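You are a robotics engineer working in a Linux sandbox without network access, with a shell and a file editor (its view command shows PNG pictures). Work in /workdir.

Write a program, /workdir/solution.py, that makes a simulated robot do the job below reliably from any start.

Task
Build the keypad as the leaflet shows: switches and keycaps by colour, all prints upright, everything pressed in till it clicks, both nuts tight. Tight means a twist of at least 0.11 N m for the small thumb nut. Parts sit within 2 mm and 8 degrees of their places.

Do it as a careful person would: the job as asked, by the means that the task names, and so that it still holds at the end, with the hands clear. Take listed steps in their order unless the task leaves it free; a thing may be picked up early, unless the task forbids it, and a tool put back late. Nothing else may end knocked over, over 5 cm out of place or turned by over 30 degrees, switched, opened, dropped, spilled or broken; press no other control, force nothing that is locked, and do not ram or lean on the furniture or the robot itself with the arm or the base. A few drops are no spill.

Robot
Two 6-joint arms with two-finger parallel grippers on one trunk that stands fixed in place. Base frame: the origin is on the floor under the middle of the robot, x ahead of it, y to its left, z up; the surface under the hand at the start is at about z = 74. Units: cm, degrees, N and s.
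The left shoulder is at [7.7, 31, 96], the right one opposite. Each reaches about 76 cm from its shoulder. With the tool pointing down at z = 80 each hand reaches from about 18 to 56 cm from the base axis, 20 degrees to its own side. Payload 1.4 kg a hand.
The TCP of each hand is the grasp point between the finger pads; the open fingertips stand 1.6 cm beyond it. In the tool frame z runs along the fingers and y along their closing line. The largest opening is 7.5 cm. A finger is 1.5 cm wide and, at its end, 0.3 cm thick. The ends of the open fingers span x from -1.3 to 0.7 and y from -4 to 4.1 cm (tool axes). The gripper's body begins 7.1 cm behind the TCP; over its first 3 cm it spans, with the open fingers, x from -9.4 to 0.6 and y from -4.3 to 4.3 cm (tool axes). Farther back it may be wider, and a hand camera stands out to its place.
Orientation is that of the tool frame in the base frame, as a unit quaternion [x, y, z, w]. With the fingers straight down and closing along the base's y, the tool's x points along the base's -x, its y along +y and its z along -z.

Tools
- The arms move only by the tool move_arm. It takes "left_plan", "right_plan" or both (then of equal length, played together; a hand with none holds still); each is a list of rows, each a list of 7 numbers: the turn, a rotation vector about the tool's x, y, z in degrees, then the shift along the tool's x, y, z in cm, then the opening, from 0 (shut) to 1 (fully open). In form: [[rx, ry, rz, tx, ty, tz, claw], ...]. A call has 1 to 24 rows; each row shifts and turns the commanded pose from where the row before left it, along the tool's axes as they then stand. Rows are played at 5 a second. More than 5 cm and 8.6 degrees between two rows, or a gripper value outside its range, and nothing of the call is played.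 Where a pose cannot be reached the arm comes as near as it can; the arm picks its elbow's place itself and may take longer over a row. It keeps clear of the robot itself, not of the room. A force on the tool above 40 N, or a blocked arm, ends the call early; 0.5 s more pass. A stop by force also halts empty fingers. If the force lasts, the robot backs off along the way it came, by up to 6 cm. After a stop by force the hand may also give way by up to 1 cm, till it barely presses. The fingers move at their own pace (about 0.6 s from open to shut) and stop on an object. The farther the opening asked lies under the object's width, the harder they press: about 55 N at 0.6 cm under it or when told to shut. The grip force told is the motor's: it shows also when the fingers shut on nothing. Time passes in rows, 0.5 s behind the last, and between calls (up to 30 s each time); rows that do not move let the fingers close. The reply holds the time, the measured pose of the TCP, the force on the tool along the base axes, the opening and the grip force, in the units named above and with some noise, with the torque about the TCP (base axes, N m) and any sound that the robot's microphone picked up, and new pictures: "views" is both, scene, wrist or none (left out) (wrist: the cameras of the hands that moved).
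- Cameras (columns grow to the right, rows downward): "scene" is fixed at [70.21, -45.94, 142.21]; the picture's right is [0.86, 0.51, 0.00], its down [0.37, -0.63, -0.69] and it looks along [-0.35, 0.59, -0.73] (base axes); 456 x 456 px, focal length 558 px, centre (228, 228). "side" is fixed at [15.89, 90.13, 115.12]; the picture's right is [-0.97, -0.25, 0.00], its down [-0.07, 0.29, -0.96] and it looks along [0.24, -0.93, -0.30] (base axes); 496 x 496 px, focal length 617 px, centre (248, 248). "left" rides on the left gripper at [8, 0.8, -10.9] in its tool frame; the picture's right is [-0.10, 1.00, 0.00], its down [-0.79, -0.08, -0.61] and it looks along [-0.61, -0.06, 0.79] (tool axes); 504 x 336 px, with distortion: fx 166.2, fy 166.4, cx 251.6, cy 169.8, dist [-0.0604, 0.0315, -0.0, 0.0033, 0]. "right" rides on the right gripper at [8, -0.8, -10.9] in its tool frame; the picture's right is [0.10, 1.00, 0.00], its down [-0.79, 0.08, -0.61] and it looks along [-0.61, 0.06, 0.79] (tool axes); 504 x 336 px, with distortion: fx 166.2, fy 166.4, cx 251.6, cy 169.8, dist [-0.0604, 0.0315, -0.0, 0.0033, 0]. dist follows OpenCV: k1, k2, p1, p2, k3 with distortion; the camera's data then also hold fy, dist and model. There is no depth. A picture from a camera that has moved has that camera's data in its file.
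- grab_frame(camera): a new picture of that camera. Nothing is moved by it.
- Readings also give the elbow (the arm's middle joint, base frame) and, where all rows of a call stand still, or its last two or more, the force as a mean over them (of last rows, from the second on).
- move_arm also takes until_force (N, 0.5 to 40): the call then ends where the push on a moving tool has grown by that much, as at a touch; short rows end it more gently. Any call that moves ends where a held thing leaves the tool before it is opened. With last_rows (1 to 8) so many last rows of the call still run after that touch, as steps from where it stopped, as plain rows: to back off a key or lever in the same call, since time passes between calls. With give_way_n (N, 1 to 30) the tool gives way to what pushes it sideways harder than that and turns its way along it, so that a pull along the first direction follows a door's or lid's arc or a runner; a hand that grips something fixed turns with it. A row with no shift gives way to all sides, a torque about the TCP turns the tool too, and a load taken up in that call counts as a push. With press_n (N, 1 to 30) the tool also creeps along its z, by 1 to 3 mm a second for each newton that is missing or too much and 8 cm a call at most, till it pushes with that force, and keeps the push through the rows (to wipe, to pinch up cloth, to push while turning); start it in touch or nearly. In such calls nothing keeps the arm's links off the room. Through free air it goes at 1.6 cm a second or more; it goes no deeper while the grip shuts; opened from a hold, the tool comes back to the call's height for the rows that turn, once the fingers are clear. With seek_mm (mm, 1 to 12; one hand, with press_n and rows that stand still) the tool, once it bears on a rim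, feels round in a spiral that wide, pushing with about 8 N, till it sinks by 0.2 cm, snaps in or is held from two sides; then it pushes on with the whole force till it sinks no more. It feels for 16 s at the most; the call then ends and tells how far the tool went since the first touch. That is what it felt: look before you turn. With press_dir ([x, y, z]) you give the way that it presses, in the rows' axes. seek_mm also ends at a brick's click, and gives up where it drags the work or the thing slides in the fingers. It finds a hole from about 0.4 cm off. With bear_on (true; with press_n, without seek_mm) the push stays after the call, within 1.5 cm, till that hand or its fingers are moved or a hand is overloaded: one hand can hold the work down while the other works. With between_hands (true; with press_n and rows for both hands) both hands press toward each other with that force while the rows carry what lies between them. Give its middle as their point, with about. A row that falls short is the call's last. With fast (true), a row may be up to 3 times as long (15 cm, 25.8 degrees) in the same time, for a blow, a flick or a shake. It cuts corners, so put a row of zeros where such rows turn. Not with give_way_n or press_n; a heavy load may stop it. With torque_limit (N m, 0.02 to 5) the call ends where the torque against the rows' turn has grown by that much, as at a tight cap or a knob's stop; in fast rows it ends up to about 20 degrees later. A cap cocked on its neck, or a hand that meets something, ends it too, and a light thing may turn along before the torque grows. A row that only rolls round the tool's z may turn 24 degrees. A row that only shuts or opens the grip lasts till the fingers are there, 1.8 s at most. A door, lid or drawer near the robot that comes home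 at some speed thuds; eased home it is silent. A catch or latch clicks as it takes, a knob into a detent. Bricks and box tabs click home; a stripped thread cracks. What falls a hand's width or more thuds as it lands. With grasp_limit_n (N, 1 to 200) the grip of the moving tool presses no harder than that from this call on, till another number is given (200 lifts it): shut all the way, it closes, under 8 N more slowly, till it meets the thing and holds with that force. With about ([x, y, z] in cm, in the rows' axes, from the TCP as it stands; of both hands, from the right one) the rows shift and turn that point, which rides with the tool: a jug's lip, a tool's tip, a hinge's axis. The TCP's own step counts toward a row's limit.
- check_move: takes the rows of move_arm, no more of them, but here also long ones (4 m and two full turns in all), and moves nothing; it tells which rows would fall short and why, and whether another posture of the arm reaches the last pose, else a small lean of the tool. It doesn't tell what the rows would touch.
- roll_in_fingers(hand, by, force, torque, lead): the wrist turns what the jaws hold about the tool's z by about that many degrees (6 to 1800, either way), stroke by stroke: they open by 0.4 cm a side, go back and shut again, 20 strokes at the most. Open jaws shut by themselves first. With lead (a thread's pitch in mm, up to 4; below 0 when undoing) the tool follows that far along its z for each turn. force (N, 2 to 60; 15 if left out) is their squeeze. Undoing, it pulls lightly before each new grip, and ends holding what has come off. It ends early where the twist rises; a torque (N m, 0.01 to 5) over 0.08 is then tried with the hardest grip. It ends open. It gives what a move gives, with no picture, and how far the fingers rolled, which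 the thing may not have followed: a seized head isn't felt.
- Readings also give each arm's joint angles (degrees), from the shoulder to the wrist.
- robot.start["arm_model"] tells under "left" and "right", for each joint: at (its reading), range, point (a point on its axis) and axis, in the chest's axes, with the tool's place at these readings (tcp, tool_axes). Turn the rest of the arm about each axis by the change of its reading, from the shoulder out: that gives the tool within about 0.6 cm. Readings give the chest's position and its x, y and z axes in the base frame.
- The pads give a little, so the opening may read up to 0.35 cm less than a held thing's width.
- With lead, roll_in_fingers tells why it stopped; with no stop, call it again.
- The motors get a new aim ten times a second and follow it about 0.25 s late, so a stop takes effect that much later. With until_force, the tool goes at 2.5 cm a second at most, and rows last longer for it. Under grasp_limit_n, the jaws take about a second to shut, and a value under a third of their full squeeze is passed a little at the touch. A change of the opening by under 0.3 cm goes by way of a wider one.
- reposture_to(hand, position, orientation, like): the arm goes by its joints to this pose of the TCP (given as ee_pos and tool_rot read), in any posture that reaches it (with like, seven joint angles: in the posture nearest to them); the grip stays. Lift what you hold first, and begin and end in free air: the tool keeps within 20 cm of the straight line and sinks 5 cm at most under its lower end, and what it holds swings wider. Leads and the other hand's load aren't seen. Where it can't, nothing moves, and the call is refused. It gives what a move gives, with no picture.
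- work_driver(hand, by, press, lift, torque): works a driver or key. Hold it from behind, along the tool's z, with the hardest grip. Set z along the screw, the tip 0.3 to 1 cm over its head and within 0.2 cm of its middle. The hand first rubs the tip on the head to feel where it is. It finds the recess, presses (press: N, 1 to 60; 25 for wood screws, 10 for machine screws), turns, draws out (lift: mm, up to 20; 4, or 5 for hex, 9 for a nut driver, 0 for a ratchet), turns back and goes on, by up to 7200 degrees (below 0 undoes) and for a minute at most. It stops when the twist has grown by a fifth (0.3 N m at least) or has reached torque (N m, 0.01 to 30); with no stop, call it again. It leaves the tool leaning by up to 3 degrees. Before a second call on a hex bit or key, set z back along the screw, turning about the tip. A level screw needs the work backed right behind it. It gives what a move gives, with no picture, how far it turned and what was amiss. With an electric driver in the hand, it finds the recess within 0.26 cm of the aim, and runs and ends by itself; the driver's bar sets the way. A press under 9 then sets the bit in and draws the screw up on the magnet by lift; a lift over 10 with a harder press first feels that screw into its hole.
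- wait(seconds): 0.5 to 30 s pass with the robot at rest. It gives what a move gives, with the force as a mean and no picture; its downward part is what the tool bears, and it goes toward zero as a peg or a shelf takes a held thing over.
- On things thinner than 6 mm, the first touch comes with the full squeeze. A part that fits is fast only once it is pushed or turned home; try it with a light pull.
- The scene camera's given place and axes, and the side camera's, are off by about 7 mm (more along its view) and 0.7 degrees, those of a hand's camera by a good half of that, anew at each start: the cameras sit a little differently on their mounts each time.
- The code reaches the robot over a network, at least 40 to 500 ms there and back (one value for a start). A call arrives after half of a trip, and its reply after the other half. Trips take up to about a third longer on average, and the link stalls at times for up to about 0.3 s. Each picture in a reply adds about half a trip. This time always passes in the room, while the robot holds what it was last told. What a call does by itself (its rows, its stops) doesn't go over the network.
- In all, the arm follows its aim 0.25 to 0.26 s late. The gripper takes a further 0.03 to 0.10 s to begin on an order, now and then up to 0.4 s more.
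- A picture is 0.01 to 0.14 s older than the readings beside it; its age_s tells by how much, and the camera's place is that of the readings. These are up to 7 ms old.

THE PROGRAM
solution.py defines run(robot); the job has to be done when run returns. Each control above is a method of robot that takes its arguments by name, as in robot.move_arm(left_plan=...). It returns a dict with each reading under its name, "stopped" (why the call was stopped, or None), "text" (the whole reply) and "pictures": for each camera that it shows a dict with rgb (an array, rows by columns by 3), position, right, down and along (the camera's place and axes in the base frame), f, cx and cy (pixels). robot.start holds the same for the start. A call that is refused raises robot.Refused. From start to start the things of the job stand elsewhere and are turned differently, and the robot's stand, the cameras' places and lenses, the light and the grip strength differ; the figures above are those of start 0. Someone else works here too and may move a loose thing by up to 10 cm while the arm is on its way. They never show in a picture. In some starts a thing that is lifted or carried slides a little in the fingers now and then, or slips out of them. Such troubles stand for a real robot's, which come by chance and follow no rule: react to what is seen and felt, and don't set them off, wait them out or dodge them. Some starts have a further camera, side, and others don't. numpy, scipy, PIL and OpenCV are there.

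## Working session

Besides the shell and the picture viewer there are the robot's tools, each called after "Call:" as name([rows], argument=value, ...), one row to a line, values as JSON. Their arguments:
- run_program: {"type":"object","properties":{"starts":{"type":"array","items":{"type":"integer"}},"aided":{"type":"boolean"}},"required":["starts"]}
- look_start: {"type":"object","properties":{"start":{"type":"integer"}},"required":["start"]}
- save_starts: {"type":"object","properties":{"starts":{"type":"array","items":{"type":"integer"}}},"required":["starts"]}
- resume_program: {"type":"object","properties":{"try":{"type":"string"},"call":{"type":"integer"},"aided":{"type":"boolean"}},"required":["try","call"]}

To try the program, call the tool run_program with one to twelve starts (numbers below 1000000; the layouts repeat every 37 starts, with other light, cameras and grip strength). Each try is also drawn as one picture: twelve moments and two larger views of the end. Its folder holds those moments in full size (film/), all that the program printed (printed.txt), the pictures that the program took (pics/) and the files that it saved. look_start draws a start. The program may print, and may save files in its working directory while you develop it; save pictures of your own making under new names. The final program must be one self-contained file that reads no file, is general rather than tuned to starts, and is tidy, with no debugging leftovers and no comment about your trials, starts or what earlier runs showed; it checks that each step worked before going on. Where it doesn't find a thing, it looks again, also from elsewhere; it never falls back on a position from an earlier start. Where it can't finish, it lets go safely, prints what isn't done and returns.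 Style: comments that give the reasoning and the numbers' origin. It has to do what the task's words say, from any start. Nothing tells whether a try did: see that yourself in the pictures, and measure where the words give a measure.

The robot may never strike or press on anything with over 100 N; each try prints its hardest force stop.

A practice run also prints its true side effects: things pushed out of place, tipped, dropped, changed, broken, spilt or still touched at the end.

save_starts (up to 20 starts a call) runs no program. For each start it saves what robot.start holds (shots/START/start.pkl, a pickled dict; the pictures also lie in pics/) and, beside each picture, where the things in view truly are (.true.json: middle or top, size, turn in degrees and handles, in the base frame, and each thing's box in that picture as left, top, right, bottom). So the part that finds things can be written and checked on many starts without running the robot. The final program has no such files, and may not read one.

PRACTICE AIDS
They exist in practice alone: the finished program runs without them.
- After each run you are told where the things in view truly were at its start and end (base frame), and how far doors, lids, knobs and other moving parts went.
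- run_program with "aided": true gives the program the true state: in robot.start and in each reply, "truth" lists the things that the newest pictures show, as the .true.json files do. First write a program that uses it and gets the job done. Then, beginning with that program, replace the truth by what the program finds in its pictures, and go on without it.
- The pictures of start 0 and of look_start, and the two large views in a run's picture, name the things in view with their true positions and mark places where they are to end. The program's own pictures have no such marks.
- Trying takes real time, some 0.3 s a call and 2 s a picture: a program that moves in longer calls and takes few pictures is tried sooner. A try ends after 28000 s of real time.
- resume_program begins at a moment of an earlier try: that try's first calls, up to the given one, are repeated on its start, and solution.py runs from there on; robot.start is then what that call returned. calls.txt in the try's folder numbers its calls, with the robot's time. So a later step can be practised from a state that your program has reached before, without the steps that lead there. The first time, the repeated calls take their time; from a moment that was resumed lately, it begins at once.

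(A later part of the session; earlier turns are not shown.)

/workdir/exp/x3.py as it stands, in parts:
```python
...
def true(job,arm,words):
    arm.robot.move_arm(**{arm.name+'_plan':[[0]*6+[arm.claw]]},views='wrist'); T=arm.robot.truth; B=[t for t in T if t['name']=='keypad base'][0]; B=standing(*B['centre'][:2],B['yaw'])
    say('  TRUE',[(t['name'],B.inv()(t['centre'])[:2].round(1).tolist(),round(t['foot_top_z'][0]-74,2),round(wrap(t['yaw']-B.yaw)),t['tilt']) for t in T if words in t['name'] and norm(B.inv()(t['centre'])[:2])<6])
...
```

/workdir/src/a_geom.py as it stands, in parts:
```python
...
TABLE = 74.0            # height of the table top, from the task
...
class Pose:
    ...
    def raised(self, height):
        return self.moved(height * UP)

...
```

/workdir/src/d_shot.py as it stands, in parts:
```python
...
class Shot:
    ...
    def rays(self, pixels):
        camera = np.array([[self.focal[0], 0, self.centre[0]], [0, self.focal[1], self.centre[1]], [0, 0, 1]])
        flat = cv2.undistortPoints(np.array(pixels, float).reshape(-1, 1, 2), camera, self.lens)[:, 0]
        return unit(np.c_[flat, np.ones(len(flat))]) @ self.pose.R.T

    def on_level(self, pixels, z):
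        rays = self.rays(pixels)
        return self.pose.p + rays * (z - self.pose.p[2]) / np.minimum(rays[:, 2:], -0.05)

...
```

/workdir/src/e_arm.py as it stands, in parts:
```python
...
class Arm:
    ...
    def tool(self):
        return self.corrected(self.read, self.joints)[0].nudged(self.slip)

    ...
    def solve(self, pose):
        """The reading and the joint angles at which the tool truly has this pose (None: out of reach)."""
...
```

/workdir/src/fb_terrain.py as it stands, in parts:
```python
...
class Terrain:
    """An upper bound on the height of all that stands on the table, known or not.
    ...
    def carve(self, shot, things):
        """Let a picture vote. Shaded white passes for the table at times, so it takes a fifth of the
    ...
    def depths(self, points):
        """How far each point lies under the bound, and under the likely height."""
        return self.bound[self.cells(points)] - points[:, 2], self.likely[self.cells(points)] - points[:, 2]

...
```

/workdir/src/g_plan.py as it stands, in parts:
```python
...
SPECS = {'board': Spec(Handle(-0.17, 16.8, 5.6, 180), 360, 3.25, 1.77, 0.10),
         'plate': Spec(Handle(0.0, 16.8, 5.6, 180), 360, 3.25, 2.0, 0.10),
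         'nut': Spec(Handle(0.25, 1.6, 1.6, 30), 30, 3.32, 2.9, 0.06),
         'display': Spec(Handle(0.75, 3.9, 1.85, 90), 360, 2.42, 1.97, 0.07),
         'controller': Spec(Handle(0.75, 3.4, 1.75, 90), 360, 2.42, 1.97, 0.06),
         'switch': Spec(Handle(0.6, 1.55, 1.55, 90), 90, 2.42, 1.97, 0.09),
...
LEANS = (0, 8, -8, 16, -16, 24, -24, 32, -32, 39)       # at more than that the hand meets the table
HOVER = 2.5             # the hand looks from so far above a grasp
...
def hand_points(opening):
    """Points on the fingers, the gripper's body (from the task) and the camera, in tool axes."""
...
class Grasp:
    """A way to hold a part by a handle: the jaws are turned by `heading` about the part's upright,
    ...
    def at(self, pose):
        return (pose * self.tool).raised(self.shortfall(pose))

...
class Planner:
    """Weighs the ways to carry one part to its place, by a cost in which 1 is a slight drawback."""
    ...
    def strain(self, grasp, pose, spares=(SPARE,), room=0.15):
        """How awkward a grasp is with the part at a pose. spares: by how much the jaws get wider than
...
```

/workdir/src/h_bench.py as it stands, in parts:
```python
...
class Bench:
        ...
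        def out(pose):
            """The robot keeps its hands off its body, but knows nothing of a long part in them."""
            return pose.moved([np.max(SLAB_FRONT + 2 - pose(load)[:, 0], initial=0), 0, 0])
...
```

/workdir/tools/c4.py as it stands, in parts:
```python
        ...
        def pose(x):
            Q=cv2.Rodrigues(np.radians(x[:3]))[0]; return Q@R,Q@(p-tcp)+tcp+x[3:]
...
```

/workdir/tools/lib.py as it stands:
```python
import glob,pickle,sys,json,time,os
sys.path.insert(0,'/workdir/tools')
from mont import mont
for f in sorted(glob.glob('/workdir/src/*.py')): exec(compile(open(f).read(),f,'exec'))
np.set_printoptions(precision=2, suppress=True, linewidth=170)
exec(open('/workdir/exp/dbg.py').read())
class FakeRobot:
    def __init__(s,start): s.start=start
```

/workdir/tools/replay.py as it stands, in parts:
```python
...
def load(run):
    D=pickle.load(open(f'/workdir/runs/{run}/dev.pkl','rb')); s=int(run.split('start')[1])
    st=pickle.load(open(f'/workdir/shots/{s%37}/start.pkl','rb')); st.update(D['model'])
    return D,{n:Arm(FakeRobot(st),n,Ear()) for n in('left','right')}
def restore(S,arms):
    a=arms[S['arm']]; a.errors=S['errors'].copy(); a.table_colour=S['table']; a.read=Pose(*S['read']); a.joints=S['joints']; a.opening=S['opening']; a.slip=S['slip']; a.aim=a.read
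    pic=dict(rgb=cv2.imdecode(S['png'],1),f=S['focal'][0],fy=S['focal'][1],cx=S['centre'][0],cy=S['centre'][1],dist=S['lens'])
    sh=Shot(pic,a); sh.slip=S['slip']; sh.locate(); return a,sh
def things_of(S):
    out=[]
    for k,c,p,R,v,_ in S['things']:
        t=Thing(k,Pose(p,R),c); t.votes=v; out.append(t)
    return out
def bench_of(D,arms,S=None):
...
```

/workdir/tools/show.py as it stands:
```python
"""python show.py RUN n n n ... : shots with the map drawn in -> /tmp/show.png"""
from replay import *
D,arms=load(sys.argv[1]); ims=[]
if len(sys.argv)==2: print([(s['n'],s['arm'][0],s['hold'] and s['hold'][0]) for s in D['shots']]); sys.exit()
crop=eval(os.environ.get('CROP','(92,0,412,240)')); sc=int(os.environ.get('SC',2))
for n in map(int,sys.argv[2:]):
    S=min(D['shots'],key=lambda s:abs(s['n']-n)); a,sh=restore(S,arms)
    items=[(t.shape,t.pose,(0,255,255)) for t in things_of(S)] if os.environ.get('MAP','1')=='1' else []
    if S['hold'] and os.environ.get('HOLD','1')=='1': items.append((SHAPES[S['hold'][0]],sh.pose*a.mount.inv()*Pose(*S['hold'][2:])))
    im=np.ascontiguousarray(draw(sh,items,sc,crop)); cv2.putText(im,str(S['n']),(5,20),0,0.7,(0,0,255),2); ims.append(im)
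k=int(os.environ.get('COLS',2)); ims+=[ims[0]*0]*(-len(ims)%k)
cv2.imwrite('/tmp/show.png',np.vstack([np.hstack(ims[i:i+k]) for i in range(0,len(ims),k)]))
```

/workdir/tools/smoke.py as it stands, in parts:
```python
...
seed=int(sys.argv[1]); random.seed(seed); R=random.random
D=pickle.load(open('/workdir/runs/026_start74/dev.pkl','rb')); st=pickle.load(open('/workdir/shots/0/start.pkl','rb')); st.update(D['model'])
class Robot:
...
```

```bash
cd /workdir; ls -d runs/*/dev.pkl | sed 's#runs/##; s#/dev.pkl##' | awk -F'_start' '{l=$2%37; a[l]=a[l]" "$1":"$2} END{for(l=0;l<37;l++)print l":"a[l]}' | awk '{print $1,$(NF-1),$NF}' | paste - - - ; cat runs/03[35]_*/log.txt | grep -E "^  plan" | awk '{for(i=1;i<=NF;i++) if($i=="cost") c=$(i+1); if(c>5.5 && $2!="board" && $2!="plate") print}' | cut -c1-140
```

```text
0: 026:74 035:1036	1: 1: 033:38	2: 024:2 033:39
3: 024:3 033:40	4: 024:4 033:41	5: 024:5 033:42
6: 024:6 033:43	7: 034:81 035:1006	8: 034:82 035:1007
9: 022:9 034:83	10: 034:84 035:1009	11: 024:11 033:48
12: 024:12 033:49	13: 024:13 033:50	14: 034:88 035:1013
15: 022:15 034:89	16: 034:90 035:1015	17: 034:91 035:1016
18: 18: 034:92	19: 026:19 033:19	20: 20: 033:57
21: 21: 033:58	22: 026:22 035:1021	23: 23: 034:97
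24: 034:98 035:1023	25: 25: 034:99	26: 26: 035:1025
27: 27: 27:	28: 025:28 026:28	29: 29: 29:
30: 30: 30:	31: 025:31 026:31	32: 32: 32:
33: 33: 33:	34: 026:71 035:1033	35: 35: 35:
36: 36: 035:1035		
  plan white cap cost 6.51 right 90 -8 (0, 0, 0) ('via', '[40.80 -17.80 74.00 yaw -90.0 tilt 0.0]', 'right', 180, 8, 0)
  plan green cap cost 6.44 right 90 -32 (0, 0, 0) ('via', '[29.60 3.00 74.00 yaw 30.0 tilt 0.0]', 'left', 0, 0, 0)
  plan nut cost 5.88 right 0 39 (0, 0, 0) ('via', '[34.40 7.80 74.00 yaw -30.0 tilt 0.0]', 'left', 60, 16, 0)
  plan orange cap cost 6.20 right 270 39 (0, 0, 0) ('via', '[36.00 7.80 74.00 yaw 60.0 tilt 0.0]', 'left', 0, 8, 0)
  plan yellow switch cost 5.69 left 0 39 (0, 0, 0) ('via', '[44.00 17.40 74.00 yaw 0.0 tilt 0.0]', 'left', 0, 0, 0)
  plan nut cost 7.15 left 0 32 (0, 0, 0) ('via', '[37.60 9.40 74.00 yaw 30.0 tilt 0.0]', 'left', 210, 0, 0)
  plan green switch cost 5.74 left 270 24 (0, 0, 0) direct
  plan yellow switch cost 9.54 left 270 39 (0, 0, 0) ('via', '[37.60 9.40 74.00 yaw 60.0 tilt 0.0]', 'left', 180, 8, 0)
  plan nut cost 71.35 right 0 8 (0, 0, 0) direct
  plan orange cap cost 14.56 right 180 0 (0, 0, 0) direct
  plan orange cap cost 14.07 right 180 8 (0, 0, 0) ('via', '[39.20 -11.40 74.00 yaw 120.0 tilt 0.0]', 'right', 0, 8, 0)
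```

```bash
cd /workdir; grep -l "cost 71.35" runs/03*/log.txt; f=$(grep -l "cost 71.35" runs/03*/log.txt); grep -B8 -A12 "cost 71.35" $f | sed 's/ real [0-9]* cpu [0-9]*//' | cut -c1-150; echo; grep -B6 -A8 "controller has slipped" runs/035_start1035/log.txt | sed 's/ real [0-9]* cpu [0-9]*//' | cut -c1-150;  grep -B5 -A5 "finger stands" runs/035_start1035/log.txt | sed 's/ real [0-9]* cpu [0-9]*//' | cut -c1-150
```

```text
runs/035_start1023/log.txt
  !! 210 ['stopped in row 4 (left hand): the torque grew by the amount asked; the commanded pose is now the measured one']
  twist stopped in row 4 (left hand): the torque grew by the amount asked; the commanded pose is now the measured one T [0.03, -0.05, -0.05] at 14.95 
  stopped 2016 True True 1.46 [n 210 t 498 loose 0]
  search nut brass [42.33 14.76 74.01] 0
  stray? nut 0.28 [34.02 3.63 76.77 yaw -3.4 tilt 3.4]
  search nut brass [19.95 -1.28 75.19] 0
  adopt nut [35.81 5.23 74.00 yaw 0.0 tilt 0.0] 0.90
PART nut [35.81 5.23 74.00 yaw 0.0 tilt 0.0] votes [0.] [n 226 t 527 loose 0]
  plan nut cost 71.35 right 0 8 (0, 0, 0) direct
  NOT THERE nut [35.81 5.23 74.00 yaw 0.0 tilt 0.0] {'base': (0.94, 333)}
  TROUBLE the nut is not where it was [n 230 t 538 loose 0]
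  search nut brass [35.81  5.23 74.  ] 0
  adopt nut [44.42 -19.55 74.00 yaw -0.0 tilt 0.0] 0.54
  identify nut -> nut 1.13 votes [0.]
PART nut [44.52 -19.58 74.00 yaw -0.0 tilt 0.0] votes [0.] [n 243 t 564 loose 0]
  plan nut cost 0.00 right 300 0 (0, 0, 0) direct
  identify nut -> nut 1.09 votes [0.]
  lowered 0 [ 0.11 -0.36  0.22] [0.26 0.08 0.21]
  lowered 1 [ 0.33 -0.22 -0.05] [ 0.13  0.   -0.12]
  grip 1.46 off [-0.05  0.13  0.12] F [-1.5 -0.2  0.6]
  in hand 7 0.75 1.00 [ 0.04 -0.16 -0.  ] [0.27 0.01 0.01]

   tap aim [0.1  0.03] at [ 0.1  -0.07 -0.11] F 3.60 
   tap aim [-0.08  0.03] at [-0.04 -0.   -0.09] F 4.40 
   tap aim [0.1  0.05] at [ 0.03  0.02 -0.12] F 4.20 
   tap aim [0.1  0.05] at [ 0.03  0.06 -0.1 ] F 4.10 
  pad [35.25 12.90 74.05 yaw -87.5 tilt 0.2] (0.97, 285) slip [ 0.13 -0.07 -0.14] [-0.04  0.07 -0.04] [n 406 t 761 loose 0]
  in hand WIDE 0.55 0.85 34 [  0.41 -16.41  -0.71] [-0.52  0.   -0.12]
  TROUBLE the controller has slipped [n 406 t 761 loose 0]
  set down [42.74 18.94 74.48 yaw -0.6 tilt 1.1] [n 410 t 768 loose 0]
PART controller [42.74 18.94 74.00 yaw -0.6 tilt 0.0] votes [4.51 0.28] [n 413 t 772 loose 0]
  plan controller cost 0.00 left 0 0 (0, 0, 0) direct
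  identify controller -> controller 0.61 votes [4.66 0.43]
  lowered 0 [-0.21 -0.72 -0.1 ] [ 0.25 -0.06  0.1 ]
  lowered 1 [-0.03  0.2  -0.11] [-0.02 -0.01 -0.02]
  grip 1.71 off [ 0.03 -0.01  0.02] F [1.  0.  0.8]
  in hand  0.80 0.80 37 [-0.15 -0.09 -0.56] [-0.07  0.02 -0.01]
  adopt white cap [34.65 -4.83 74.00 yaw -12.7 tilt 0.0] 1.37
PART white cap [34.65 -4.83 74.00 yaw -12.7 tilt 0.0] votes [0.11 0.17 0.12 0.21] [n 841 t 1313 loose 0]
  plan white cap cost 0.94 left 0 8 (0, 0, 0) direct
  identify white cap -> white cap 1.38 votes [0.81 1.14 0.78 1.87]
  lowered 0 [0.61 0.35 0.01] [-0.23  0.4  -0.63]
  TROUBLE a finger stands on something [n 851 t 1324 loose 0]
PART white cap [34.57 -4.96 74.00 yaw -15.1 tilt 0.0] votes [0.81 1.14 0.78 1.87] [n 852 t 1326 loose 0]
  plan white cap cost 1.48 left 0 16 (0, 0, 0) direct
  identify white cap -> white cap 1.00 votes [1.51 2.07 1.43 3.47]
  lowered 0 [ 0.07 -0.05 -0.06] [-0.05 -0.04 -0.05]
  grip 1.71 off [-0.04 -0.04  0.06] F [ 0.2 -0.4  0.4]
```

```bash
cd /workdir; sed -n 1,200p runs/035_start1006/log.txt | grep -vE "^  lowered|^   back|^    then|^   turned|^  pad|identify|grip|adopt" | sed 's/ real [0-9]* cpu [0-9]*//' | cut -c1-150 | awk 'NR<=46'
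```

```text
  missing [('nut', 'brass'), ('cap', 'green'), ('cap', 'red')]
PART board [29.79 19.01 75.25 yaw -66.2 tilt 0.6] votes [0.] [n 33 t 62 loose 0]
  plan board cost 12.62 right 180 39 (0, 0, 0) direct
  in hand  0.66 0.66 137 [0.37 0.63 0.54] [-0.1  -0.02  0.1 ]
  !! 49 ['stopped in row 11 (right hand): the held thing left the tool; the commanded pose is now the measured one']
  TROUBLE the right arm was stopped on its way [n 49 t 99 loose 0]
  search board green [42.01  8.75 81.8 ] 0
PART board [34.14 15.01 74.71 yaw -100.4 tilt 14.6] votes [0.] [n 58 t 112 loose 0]
  plan board cost 13.46 left 330 0 (6.0, 1.5, 0) ('via', '[51.17 9.84 75.70 yaw 86.0 tilt 0.1]', 'left', 180, 16, -4)
  in hand  0.82 0.82 109 [-0.09  1.23  0.32] [ 0.13  0.   -0.01]
  set down [50.89 9.64 75.47 yaw 85.2 tilt 0.6] [n 73 t 144 loose 0]
PART board [50.89 9.64 75.47 yaw 85.2 tilt 0.0] votes [0.] [n 76 t 148 loose 0]
  plan board cost 8.71 left 180 16 (-4, 0, 0) direct
  in hand  0.75 0.75 105 [0.43 0.42 0.15] [ 0.    0.02 -0.21]
  in hand  0.78 0.78 110 [ 0.07 -0.31  0.  ] [ 0.01 -0.01 -0.  ]
   ref aim [0.03 0.4 ] at [-0.02  0.37 -0.18] F 1.80 
   tap aim [0. 0.] at [ 0.14 -0.11 -0.14] F 3.30 
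   tap aim [0. 0.] at [ 0.1  -0.11 -0.17] F 3.30 
   tap aim [0.   0.03] at [ 0.08  0.01 -0.22] F 3.40 
   tap aim [-0.05  0.  ] at [-0.09 -0.   -0.19] F 2.50 
   tap aim [0.   0.05] at [-0.09 -0.01 -0.18] F 1.10 
   tap aim [0.   0.07] at [-0.02  0.06 -0.14] F 2.70 
   tap aim [-0.02 -0.1 ] at [ 0.08 -0.13 -0.18] F 2.60 
   tap aim [0.05 0.1 ] at [ 0.05  0.02 -0.2 ] F 2.20 
   tap aim [-0.05 -0.12] at [-0.17 -0.02 -0.17] F 3.50 
   tap aim [-0.05 -0.12] at [-0.1  -0.16 -0.14] F 1.70 
   tap aim [0.02 0.15] at [ 0.02  0.02 -0.88] F 0.20 
   press sunk 1.13 of 1.48 F [ 1.5 -1.5  7.4] 
  IN board left residual [ 0.07 -0.03 -0.16] [0.11 0.03 0.13] [n 110 t 198 loose 0]
  level [139, 104, 139] 0.86 [-0.02 -0.01 -0.04 -0.02  0.02 -0.02]
PART plate [52.05 -8.96 75.10 yaw 140.5 tilt 7.9] votes [0.] [n 114 t 203 loose 0]
  plan plate cost 8.02 left 180 32 (4, 0, 0) direct
  in hand  0.88 0.88 319 [-0.29  0.13  0.27] [-0.12 -0.01 -0.02]
  in hand  0.79 0.79 288 [-0.02 -0.02 -0.09] [ 0.05  0.01 -0.03]
   ref aim [0.02 0.4 ] at [0.05 0.24 0.1 ] F 4.90 
   ref aim [-0.4   0.02] at [-0.12  0.02  0.09] F 4.50 
   ref aim [-0.02 -0.4 ] at [ 0.07 -0.27 -0.37] F 1.40 
   tap aim [ 0.08 -0.28] at [ 0.01 -0.18 -0.43] F 2.60 
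   press sunk 1.13 of 1.25 F [-1.7  0.2  8.1] 
  IN plate left residual [ 0.   -0.23 -0.28] [0.16 0.23 0.24] [n 141 t 241 loose 0]
  squeeze 5.59 [1.59 0.2  2.2 ] [4.65 0.02 3.35]
  level [193, 193, 288] 0.76 [-0.14  0.03  1.34 -0.09 -0.04  0.14]
  TROUBLE the plate does not lie flat on its studs [n 151 t 253 loose 0]
PART plate [51.04 9.88 76.78 yaw 176.8 tilt 4.7] votes [0.] [n 152 t 255 loose 0]
  plan plate cost 4.52 left 180 16 (0, 0, 0) direct
  in hand  0.82 0.82 304 [ 0.43 -0.54 -0.24] [-0.02 -0.01  0.06]
```

```bash
cd /workdir/tools; cat > gap2.py <<'E'
from replay import *
def terrain_at(D,arms,n):
    te=Terrain()
    for k,S in enumerate(D['shots']):
        if S['n']<=n:
            a,sh=restore(S,arms); T=things_of(D['shots'][max(k,13)]); 
            for t in T: t.sure=True
            te.carve(sh,T)
    return te
if __name__=='__main__':
  D,arms=load('035_start1033'); S=[s for s in D['shots'] if s['n']==877][0]; te=terrain_at(D,arms,873); B=bench_of(D,arms,S); B.terrain=te
  cap=[t for t in B.world.things if t.name=='orange cap'][0]; P=Planner(B,cap); arm=arms['right']; out=[]
  for h in range(0,360,15):
    for lean in LEANS+(-39,):
        g=Grasp(arm,SPECS['cap'].handle,h,lean); tool=g.at(cap.pose); r=[]
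        for op in (3.2,2.6):
            pts=tool(hand_points(op)); pts=pts[pts[:,2]>TABLE+0.05]; b,l=te.depths(pts); r+=[round(l.max(),1),round(b.max(),1),round(np.mean(b>0),2)]
        q=arm.solve(tool.raised(HOVER))[1]
        if q is not None: out.append((r[1],h,lean,*r,round(P.strain(g,cap.pose),1),round(q[5])))
  for o in sorted(out)[:10]: print([float(x) for x in o[1:]])
  print()
  for o in sorted(o for o in out if o[1]%90==0)[:8]+[o for o in out if o[1]==180 and o[2] in(0,8)]: print([float(x) for x in o[1:]])
E
python gap2.py; cd ..; python - <<'E'
import json,glob,cv2
f=glob.glob('shots/34/pics/*.png'); print(f)
E
```

```text
[90.0, -39.0, 2.5, 6.8, 0.27, 2.3, 6.6, 0.21, inf, -82.0]
[90.0, -32.0, 2.6, 6.8, 0.29, 1.9, 6.0, 0.25, inf, -85.0]
[270.0, 39.0, 2.4, 12.6, 0.27, 2.2, 12.6, 0.26, inf, 86.0]
[90.0, -8.0, 3.1, 12.9, 0.32, 2.3, 12.9, 0.25, inf, -94.0]
[60.0, -32.0, 1.9, 13.5, 0.17, 1.2, 13.5, 0.22, 12.1, -53.0]
[60.0, 39.0, 4.0, 13.5, 0.33, 3.6, 20.7, 0.4, inf, -82.0]
[255.0, 39.0, 2.2, 13.5, 0.29, 1.9, 13.5, 0.26, inf, 105.0]
[270.0, 32.0, 2.4, 13.6, 0.27, 2.3, 13.6, 0.24, inf, 83.0]
[285.0, 24.0, 2.9, 13.9, 0.3, 2.4, 13.9, 0.29, inf, 64.0]
[300.0, 24.0, 2.9, 13.9, 0.34, 2.7, 13.9, 0.31, inf, 48.0]

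[90.0, -39.0, 2.5, 6.8, 0.27, 2.3, 6.6, 0.21, inf, -82.0]
[90.0, -32.0, 2.6, 6.8, 0.29, 1.9, 6.0, 0.25, inf, -85.0]
[270.0, 39.0, 2.4, 12.6, 0.27, 2.2, 12.6, 0.26, inf, 86.0]
[90.0, -8.0, 3.1, 12.9, 0.32, 2.3, 12.9, 0.25, inf, -94.0]
[270.0, 32.0, 2.4, 13.6, 0.27, 2.3, 13.6, 0.24, inf, 83.0]
[90.0, 39.0, 3.0, 14.4, 0.33, 2.9, 14.4, 0.28, inf, -118.0]
[270.0, 24.0, 2.4, 14.5, 0.29, 2.4, 14.5, 0.24, inf, 80.0]
[90.0, 32.0, 3.0, 15.1, 0.29, 2.6, 15.1, 0.28, inf, -113.0]
['shots/34/pics/000_scene.png', 'shots/34/pics/000_left.png', 'shots/34/pics/000_right.png', 'shots/34/pics/000_side.png']
```

```bash
cd /workdir/tools; CROP="(0,60,250,260)" SC=3 COLS=2 MAP=0 python show.py 035_start1033 870 873; cp /tmp/show.png /tmp/a.png;  CROP="(130,40,380,240)" SC=3 COLS=2 MAP=0 python show.py 035_start1033 849 877; python -c "
import cv2,numpy as np
cv2.imwrite('/tmp/show.png',cv2.resize(np.vstack([cv2.imread('/tmp/a.png'),cv2.imread('/tmp/show.png')]),None,fx=0.75,fy=0.75,interpolation=cv2.INTER_AREA))"
```

```text
(no output)
```

View /tmp/show.png

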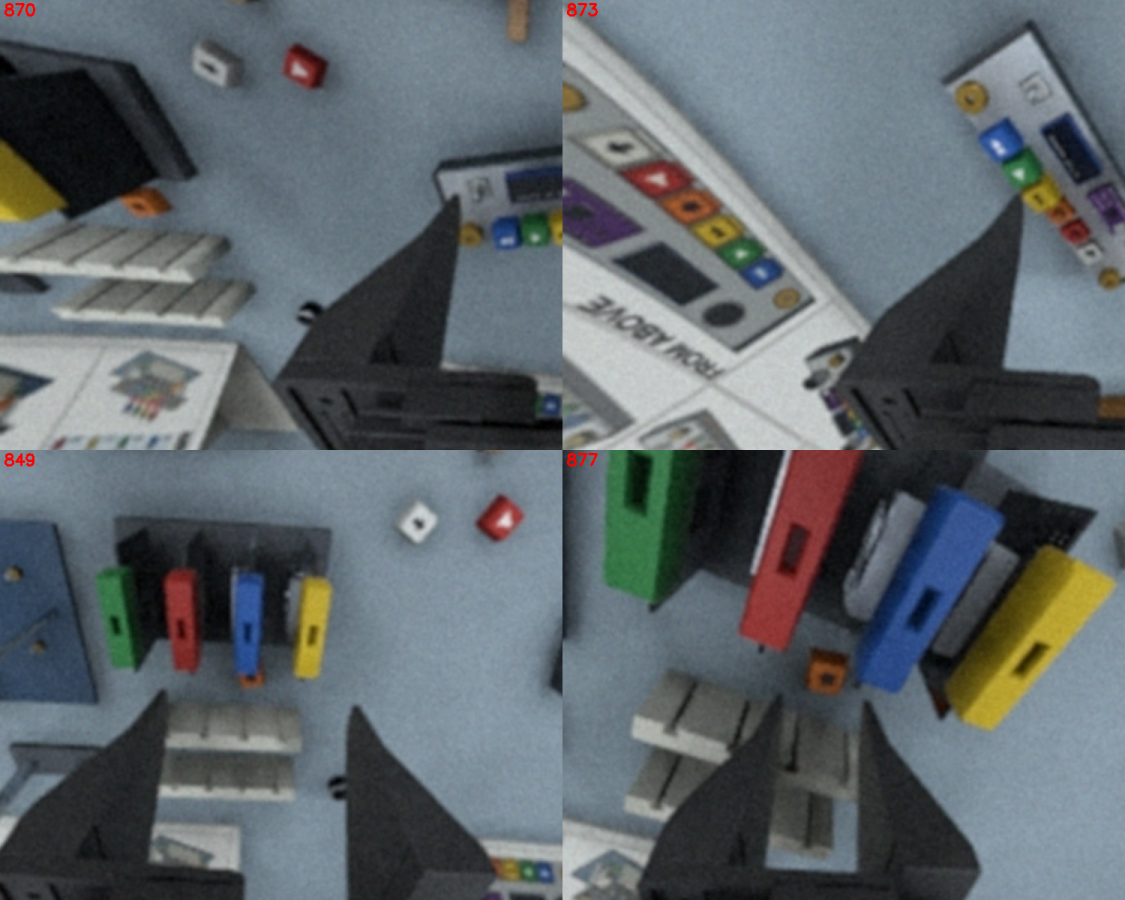

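```bash
cd /workdir/tools; python - <<'E'
import json,glob
for f in glob.glob('../shots/34/pics/*.true.json'):
    T=json.load(open(f)); T=T if isinstance(T,list) else T.get('things',T)
    print(f[-22:],len(T),[t['name'] for t in T if not any(w in t['name'] for w in('key','nut','knob','module','plate'))])
E
cat > tri.py <<'E'
from replay import *
D,arms=load('035_start1033'); sh={}
for S in D['shots']:
    if S['n'] in(849,852,870,877): sh[S['n']]=restore(S,arms)[1]
def px(n,x,y):   # from the last montage
    x,y=x/0.75,y/0.75
    return {870:(x/3,60+y/3),849:(130+x/3,40+(y-600)/3),877:(130+(x-750)/3,40+(y-600)/3)}[n]
def tri(*obs):
    A=np.zeros((3,3)); b=np.zeros(3)
    for n,x,y in obs:
        d=sh[n].rays(np.array([px(n,x,y)]))[0]; M=np.eye(3)-np.outer(d,d); A+=M; b+=M@sh[n].pose.p
    return np.linalg.solve(A,b)
print({n:s.pose.p for n,s in sh.items()})
print('blue card far end',tri((849,249,676),(877,880,688)),'red',tri((849,183,669),(877,765,645)),'yellow',tri((849,308,677),(877,968,722)),'yellow near',tri((849,315,580),(877,1080,565)))
print('comb top +y end',tri((849,301,750),(870,196,277)),tri((849,301,740),(877,858,770)),'comb foot',sh[849].on_level(np.array([px(849,297,708),px(849,165,705)]),74),sh[870].on_level(np.array([px(870,225,237),px(870,40,222)]),74), sh[877].on_level(np.array([px(877,668,672)]),74))
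print('rack foot',sh[870].on_level(np.array([px(870,195,175),px(870,135,65)]),74.2))
E
python tri.py
```

```text
ics/000_side.true.json 16 []
cs/000_scene.true.json 16 []
cs/000_right.true.json 16 []
ics/000_left.true.json 16 []
{849: array([ 37.95, -30.32,  98.75]), 852: array([ 37.1 , -30.81,  98.64]), 870: array([32.16, -3.37, 97.26]), 877: array([ 42.74, -33.47,  90.08])}
blue card far end [ 46.59 -30.45  82.19] red [ 45.91 -33.39  83.56] yellow [ 46.74 -27.43  81.58] yellow near [ 42.18 -27.78  81.39]
comb top +y end [ 54.38 -26.45  77.82] [ 56.08 -25.83  74.12] comb foot [[ 53.51 -26.58  74.  ]
 [ 54.12 -36.88  74.  ]] [[ 53.42 -26.66  74.  ]
 [ 53.8  -38.44  74.  ]] [[ 53.88 -37.13  74.  ]]
rack foot [[ 47.8  -26.27  74.2 ]
 [ 40.91 -26.17  74.2 ]]
```

```bash
cd /workdir; cat src/e_arm.py | sed -n 95,266p; cat runs/035_*/log.txt | grep -E "^  grip" | sed 's/.*F \[//; s/\]//' | awk '{if($3>m)m=$3; if($3>4)n++} END{print "max Fz at grip",m,n,NR}'
```

```text
        self.read = Pose(reply[self.name + '_ee_pos'], Rotation.from_quat(reply[self.name + '_tool_rot']).as_matrix())
        self.joints = np.array(reply[self.name + '_joint angles'])[Chain.JOINTS]
        self.joints = self.chain.inverse(self.read, self.joints)[0]     # the pose is read more finely
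        self.opening = reply[self.name + '_grip_width']
        self.force = np.array(reply[self.name + '_wrist_force'])  #D
        self.ear.note(reply)

    @property
    def mount(self):
        return self.design.nudged(self.errors[21:])

    @property
    def tool(self):
        return self.corrected(self.read, self.joints)[0].nudged(self.slip)

    def corrected(self, read, joints):
        """The true pose for a reading, and how it is nudged by each of the errors but the camera's."""
        told, J = self.chain.forward(joints)
        parts = np.c_[np.eye(6), np.diag((joints - self.MIDDLE) / 60), np.diag(np.degrees(J[5]) / 30)]
        true, J = self.chain.forward(joints + parts @ self.errors[:18])
        return (true * told.inv() * read).moved(self.errors[18:21]), np.c_[J @ parts, np.eye(6)[:, 3:]]

    def bearing(self, point):
        return float(np.degrees(np.arctan2(*(point - self.shoulder)[1::-1])))

    def solve(self, pose):
        """The reading and the joint angles at which the tool truly has this pose (None: out of reach)."""
        bearing = self.bearing(pose.p)
        roll = wrap(np.degrees(np.arctan2(-pose.R[0, 1], pose.R[1, 1])) - bearing)
        joints = self.MIDDLE + self.side * np.array([-bearing, 0, 0, 0, 0, np.clip(roll, -110, 110)])
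        read = pose = pose.nudged(-self.slip)
        for _ in range(3):
            joints, miss = self.chain.inverse(read, joints)
            if miss > 3:
                break
            read = read * self.corrected(read, joints)[0].inv() * pose
        return (read, joints) if miss < 0.02 else (None, None)

    def leant(self, pose):
        """The pose with the fingers leaning away from the shoulder as far as it takes to reach it."""
        outward = about_z(self.bearing(pose.p))
        for lean in range(0, 65, 8):
            leaning = Pose(pose.p, outward @ about_y(-lean) @ outward.T @ pose.R)
            if self.solve(leaning)[0]:
                return leaning
        return pose

    def rows_through(self, poses, scale=1.0):
        """Rows from the commanded pose through some others, and where they end. The robot rounds
        rows to hundredths, so each row also makes up for the rounding of the one before."""
        aim, rows = self.aim, []
        for pose in poses:
            start, step = aim, pose.minus(aim)
            n = int(max(1, np.ceil(max(norm(step[3:]) / 4.9, np.degrees(norm(step[:3])) / 8.4) / scale)))
            for k in range(1, n + 1):
                d = aim.inv() * start.nudged(step * k / n)
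                row = np.round([*np.degrees(turn_vector(d.R)), *d.p, self.claw], 2)
                aim = aim * Pose(row[3:6], turn(np.radians(row[:3])))
                rows.append(row.tolist())
        return rows, aim

    def follow(self, poses, rest=0, **options):
        """Command a row of poses (as they are to be read), then stand still for some rows.
        Tells whether all was played; if not, the robot has set the commanded pose anew."""
        rows, self.aim = self.rows_through(poses, 3 if options.get('fast') else 1)
        rows += [[0] * 6 + [self.claw]] * rest
        for k in range(0, len(rows), 24):
            self.note(self.robot.move_arm(**{self.name + '_plan': rows[k:k + 24]}, views='none', **options))
            if self.reply['stopped'] or 'out of reach' in self.reply['text']:
                self.aim, self.astray = self.read, True
                return False
        return True

    def play(self, path, rest=0, **options):
        """Command a row of joint angles."""
        return self.follow([self.chain.forward(joints)[0] for joints in path], rest, **options)

    @property
    def command(self):
        return self.chain.inverse(self.aim, self.joints)[0]

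    def glide(self, joints, rows, rest=0, **options):
        return self.play(np.linspace(self.command, joints, rows + 1)[1:], rest, **options)

    def lead(self, joints, force):
        """How far the command has to lead each joint for the tool to push with a force (a vector)."""
        return np.degrees(force @ np.degrees(self.chain.forward(joints)[1][3:]) / 100 / self.STIFFNESS)

    def reach(self, pose):
        """The joint angles for a true pose."""
        joints = self.solve(pose)[1]
        if joints is None:
            raise Trouble(f'the {self.name} hand cannot reach {pose.p.round(1)}')
        return joints

    def allows(self, *poses):
        """Would the robot let the arm go through these poses? It keeps clear of its own body."""
        stations = [self.command, *map(self.reach, poses)]
        path = [joints for a, b in zip(stations, stations[1:]) for joints in np.linspace(a, b, 5)[1:]]
        rows = self.rows_through([self.chain.forward(joints)[0] for joints in path], 20)[0]
        reply = self.robot.check_move(**{self.name + '_plan': rows})
        self.ear.note(reply)
        return 'fall short' not in reply['text']

    def rebase(self):
        """Rows are steps from the commanded pose, which no reading tells. A move by the joints sets it."""
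        if self.astray:
            with suppress(self.robot.Refused):
                self.note(self.robot.reposture_to(hand=self.name, position=self.aim.p.tolist(),
                                                  orientation=Rotation.from_matrix(self.aim.R).as_quat().tolist(),
                                                  like=self.reply[self.name + '_joint angles']))
                self.astray = False

    def move(self, pose, pace=4.5):
        """Go straight to a near pose, `pace` cm a row at most."""
        return self.follow(between(self.aim, self.chain.forward(self.reach(pose))[0], pace))

    def shift(self, step, pace=4.5):
        """Nudge the commanded pose by a shift, or by a turn and a shift (room axes)."""
        return self.follow(between(self.aim, self.aim.nudged(np.r_[np.zeros(6 - len(step)), step]), pace))

    def press(self, height, force):
        """Go straight down to a height, and push with a force if something holds the tool there."""
        joints = self.reach(Pose([*self.tool.p[:2], height], self.tool.R))
        self.glide(joints + self.lead(joints, -force * UP), 3, 1)

    def correction(self, miss):
        """The joints' turns that take out a sideways miss. The elbow and the shoulder, which have the most
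        friction, are left alone; the shoulder makes up the height as it comes down."""
        weight, turns = np.array([4, 4, 8, 1, 1, 1]), np.zeros(6)
        J = self.chain.forward(self.joints)[1][:, [0, 1, 3, 4, 5]] * weight[:, None]
        turns[[0, 3, 4, 5]] = np.linalg.lstsq(J, miss * weight, rcond=None)[0][[0, 2, 3, 4]]
        return turns

    def push(self, force):
        """Push with a force (a vector) where the tool is."""
        self.glide(self.joints + self.lead(self.joints, force), 3)

    def rise(self, height):
        """Go straight up from where the tool is. The shoulder's friction is taken up first, as the other
        joints would run ahead of it and draw the fingers inward by 0.4 cm."""
        start, slack = self.tool, -0.9 * np.eye(6)[1]
        self.play([self.reach(self.leant(start.raised(z))) + slack for z in np.linspace(0, height, 4)])

    def grip(self, opening, **options):
        self.claw = min(1.0, opening / FULL_OPENING)
        self.follow([], 2, **options)

    def shoot(self):
        self.note(self.robot.move_arm(**{self.name + '_plan': [[0] * 6 + [self.claw]]}, views='wrist'))
        return Shot(self.reply['pictures'][self.name], self)

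    def find_mount(self, shots):
        """Fit the open fingers' outline: that tells how the camera truly sits on the tool.
        In the mean of several pictures the fingers stay sharp and the background evens out."""
        shot = copy.copy(shots[0])
        shot.rgb = np.mean([s.rgb for s in shots], 0)
        ends = np.array([(a, b) for side in (-1, 1) for outline in [finger(FINGER, shot.opening, side)[::-side]]
                         for a, b in zip(outline, outline[1:])])
        edges = np.array([s[:6] for a, b in ends for s in edge_samples(a, b, UP, UP, False)])[::2]
        nudge, prior = np.zeros(6), np.diag(MOUNT_SPREAD ** -2)
        for reach in (10, 7, 5, 4, 3, 2, 2, 1.5, 1.5):
            def seen(step, points=edges[:, :3]):
                return shot.pixels(self.design.nudged(nudge + step).inv()(points))
            pixels = seen(0)
            normals = unit((seen(0, edges[:, :3] + 0.01 * edges[:, 3:]) - pixels)[:, ::-1] * [1, -1])
            offset, strength = shot.edges_near(pixels, normals, reach, rising=True)
            J = np.stack([np.sum((seen(1e-4 * e) - pixels) * normals, 1) * 1e4 for e in np.eye(6)], 1)
            weight = (strength > 20) / (1 + (offset / (0.3 * reach)) ** 2) / Fit.EDGE_SD ** 2
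            info = (J.T * weight) @ J + prior
            nudge = nudge + np.linalg.solve(info, (J.T * weight) @ offset - prior @ nudge)
        self.errors[21:], self.mount_covariance = nudge, np.linalg.inv(info)
max Fz at grip 7.7 7 289
```

```bash
cd /workdir; wc -l src/*.py; cat build.sh; cat exp/dev.py; cat tools/ed.py
```

```text
   106 src/a_geom.py
    88 src/b_shapes.py
    93 src/c_parts.py
   151 src/d_shot.py
   266 src/e_arm.py
   206 src/f_world.py
   225 src/fa_find.py
    79 src/fab_stray.py
    76 src/fb_terrain.py
   222 src/g_plan.py
   220 src/h_bench.py
   278 src/i_carry.py
    69 src/j_feel.py
   427 src/k_job.py
  2506 total
#!/bin/bash
# dev build: ./build.sh [extra files]; final build: ./build.sh final
cd /workdir
if [ "$1" = final ]; then cat $(ls src/*.py | LC_ALL=C sort) | grep -v '#D$' > solution.py
else cat $(ls src/*.py | LC_ALL=C sort) exp/dbg.py exp/dev.py "$@" > solution.py; fi
python -m py_compile solution.py
LIMIT=4800
class TimeUp(BaseException): pass
def note(arm,tag):
    if heard(arm): say('     ..',tag,heard(arm))
class Counted:
    def __init__(s,r): s.r=r; s.n=0; s.start=r.start; s.Refused=r.Refused; s.truth=r.start.get('truth'); s.time=0
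    def __getattr__(s,k):
        f=getattr(s.r,k)
        def g(**kw):
            if time.time()-T0>LIMIT: raise TimeUp()
            rep=f(**kw); s.n+=1; s.time=rep.get('time_s',s.time)
            if rep.get('truth'): s.truth=rep['truth']
            x=[l for l in rep['text'].split('\n') if not l.startswith(('left_','right_','time','chest','truth','stops so'))and l and l not in('taken','every row is in reach') and 'joints allow' not in l]
            if x: open('texts.txt','a').write(f"{s.n} {s.time} {k} {x}"[:600]+'\n')
            if rep.get('stopped') or k!='check_move' and 'out of reach' in rep['text']: say('  !!',s.n,x)
            return rep
        return g
SHOTS=[]; TAPS=[]; T0=time.time(); START=int(os.getcwd().split('start')[-1]) if 'start' in os.getcwd() else 0
def clock(job): r=job.arms[0].robot; return f'[n {r.n} t {r.time:.0f} real {time.time()-T0:.0f} cpu {time.process_time():.0f} loose {job.loose}]'
def heard(arm): return ' '.join(l for l in arm.reply['text'].split('\n') if 'heard' in l)
def P2(P): return (P.p.copy(),P.R.copy())
def keep(job,shot,fits):
    a=shot.arm; h=getattr(job,'hold',None)
    SHOTS.append(dict(n=a.robot.n,arm=a.name,png=cv2.imencode('.png',shot.rgb.astype(np.uint8))[1],pose=P2(shot.pose),mount=P2(a.mount),read=P2(shot.read),joints=shot.joints,slip=shot.slip,errors=a.errors.copy(),table=a.table_colour,
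        opening=shot.opening,focal=shot.focal,centre=shot.centre,lens=shot.lens,things=[(t.kind,t.colour,*P2(t.pose),t.votes.copy(),[round(f.share,2) for s,u,f in fits if u is t and s is shot]) for t in job.world.things],
        hold=h and (h.thing.kind,h.thing.colour,*P2(h.pose)),placed=list(PLACED),truth=a.robot.truth))
    if len(SHOTS)%10==0: dump(job)
PLACED=[]
def dump(job):
    pickle.dump(dict(shots=SHOTS,taps=TAPS,bound=job.terrain.bound,model={k:job.arms[0].robot.start[k] for k in('arm_model','chest position','chest axes')}),open('dev.pkl','wb'))
def after(job,arm,thing,seat): PLACED.append((thing.kind,thing.colour,*P2(seat)))
def true_rel(job):
    T=job.arms[0].robot.truth or []; B=[t for t in T if t['name']=='keypad base']
    if B:
        B=standing(*B[0]['centre'][:2],B[0]['yaw']); say('  TRUTH',[(t['name'],B.inv()(t['centre'])[:2].round(1).tolist(),round(t['foot_top_z'][0]-74,2),round(wrap(t['yaw']-B.yaw)),t['tilt']) for t in T[1:] if np.all(abs(B.inv()(t['centre'])[:2])<[9,3])],'base',B.p[:2],round(B.yaw))
def wrap_up(job):
    try:
        say('END',clock(job)); job.view(job.pad.pose.p,0,CRUISE,job.pad); true_rel(job)
    except BaseException: pass
    dump(job)
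_install=Job.install
def install(job,kind,colour,seat):
    try: _install(job,kind,colour,seat)
    except Failure as e:
        say('GAVE UP',kind,colour,e); print('GAVE UP',kind,colour)
        if kind in LONG_PARTS: raise
        job.free_hand()
Job.install=install
def sub(f,a,b):
    f='/workdir/'+f; s=open(f).read(); assert s.count(a)==1,(f,s.count(a),a[:80]); open(f,'w').write(s.replace(a,b))
def cut(f,start,end,b):
    """replace from `start` up to (not including) `end`"""
    f='/workdir/'+f; s=open(f).read(); assert s.count(start)==1,(f,s.count(start),start); i=s.index(start); j=s.index(end,i+1) if end else len(s); open(f,'w').write(s[:i]+b+s[j:])
```

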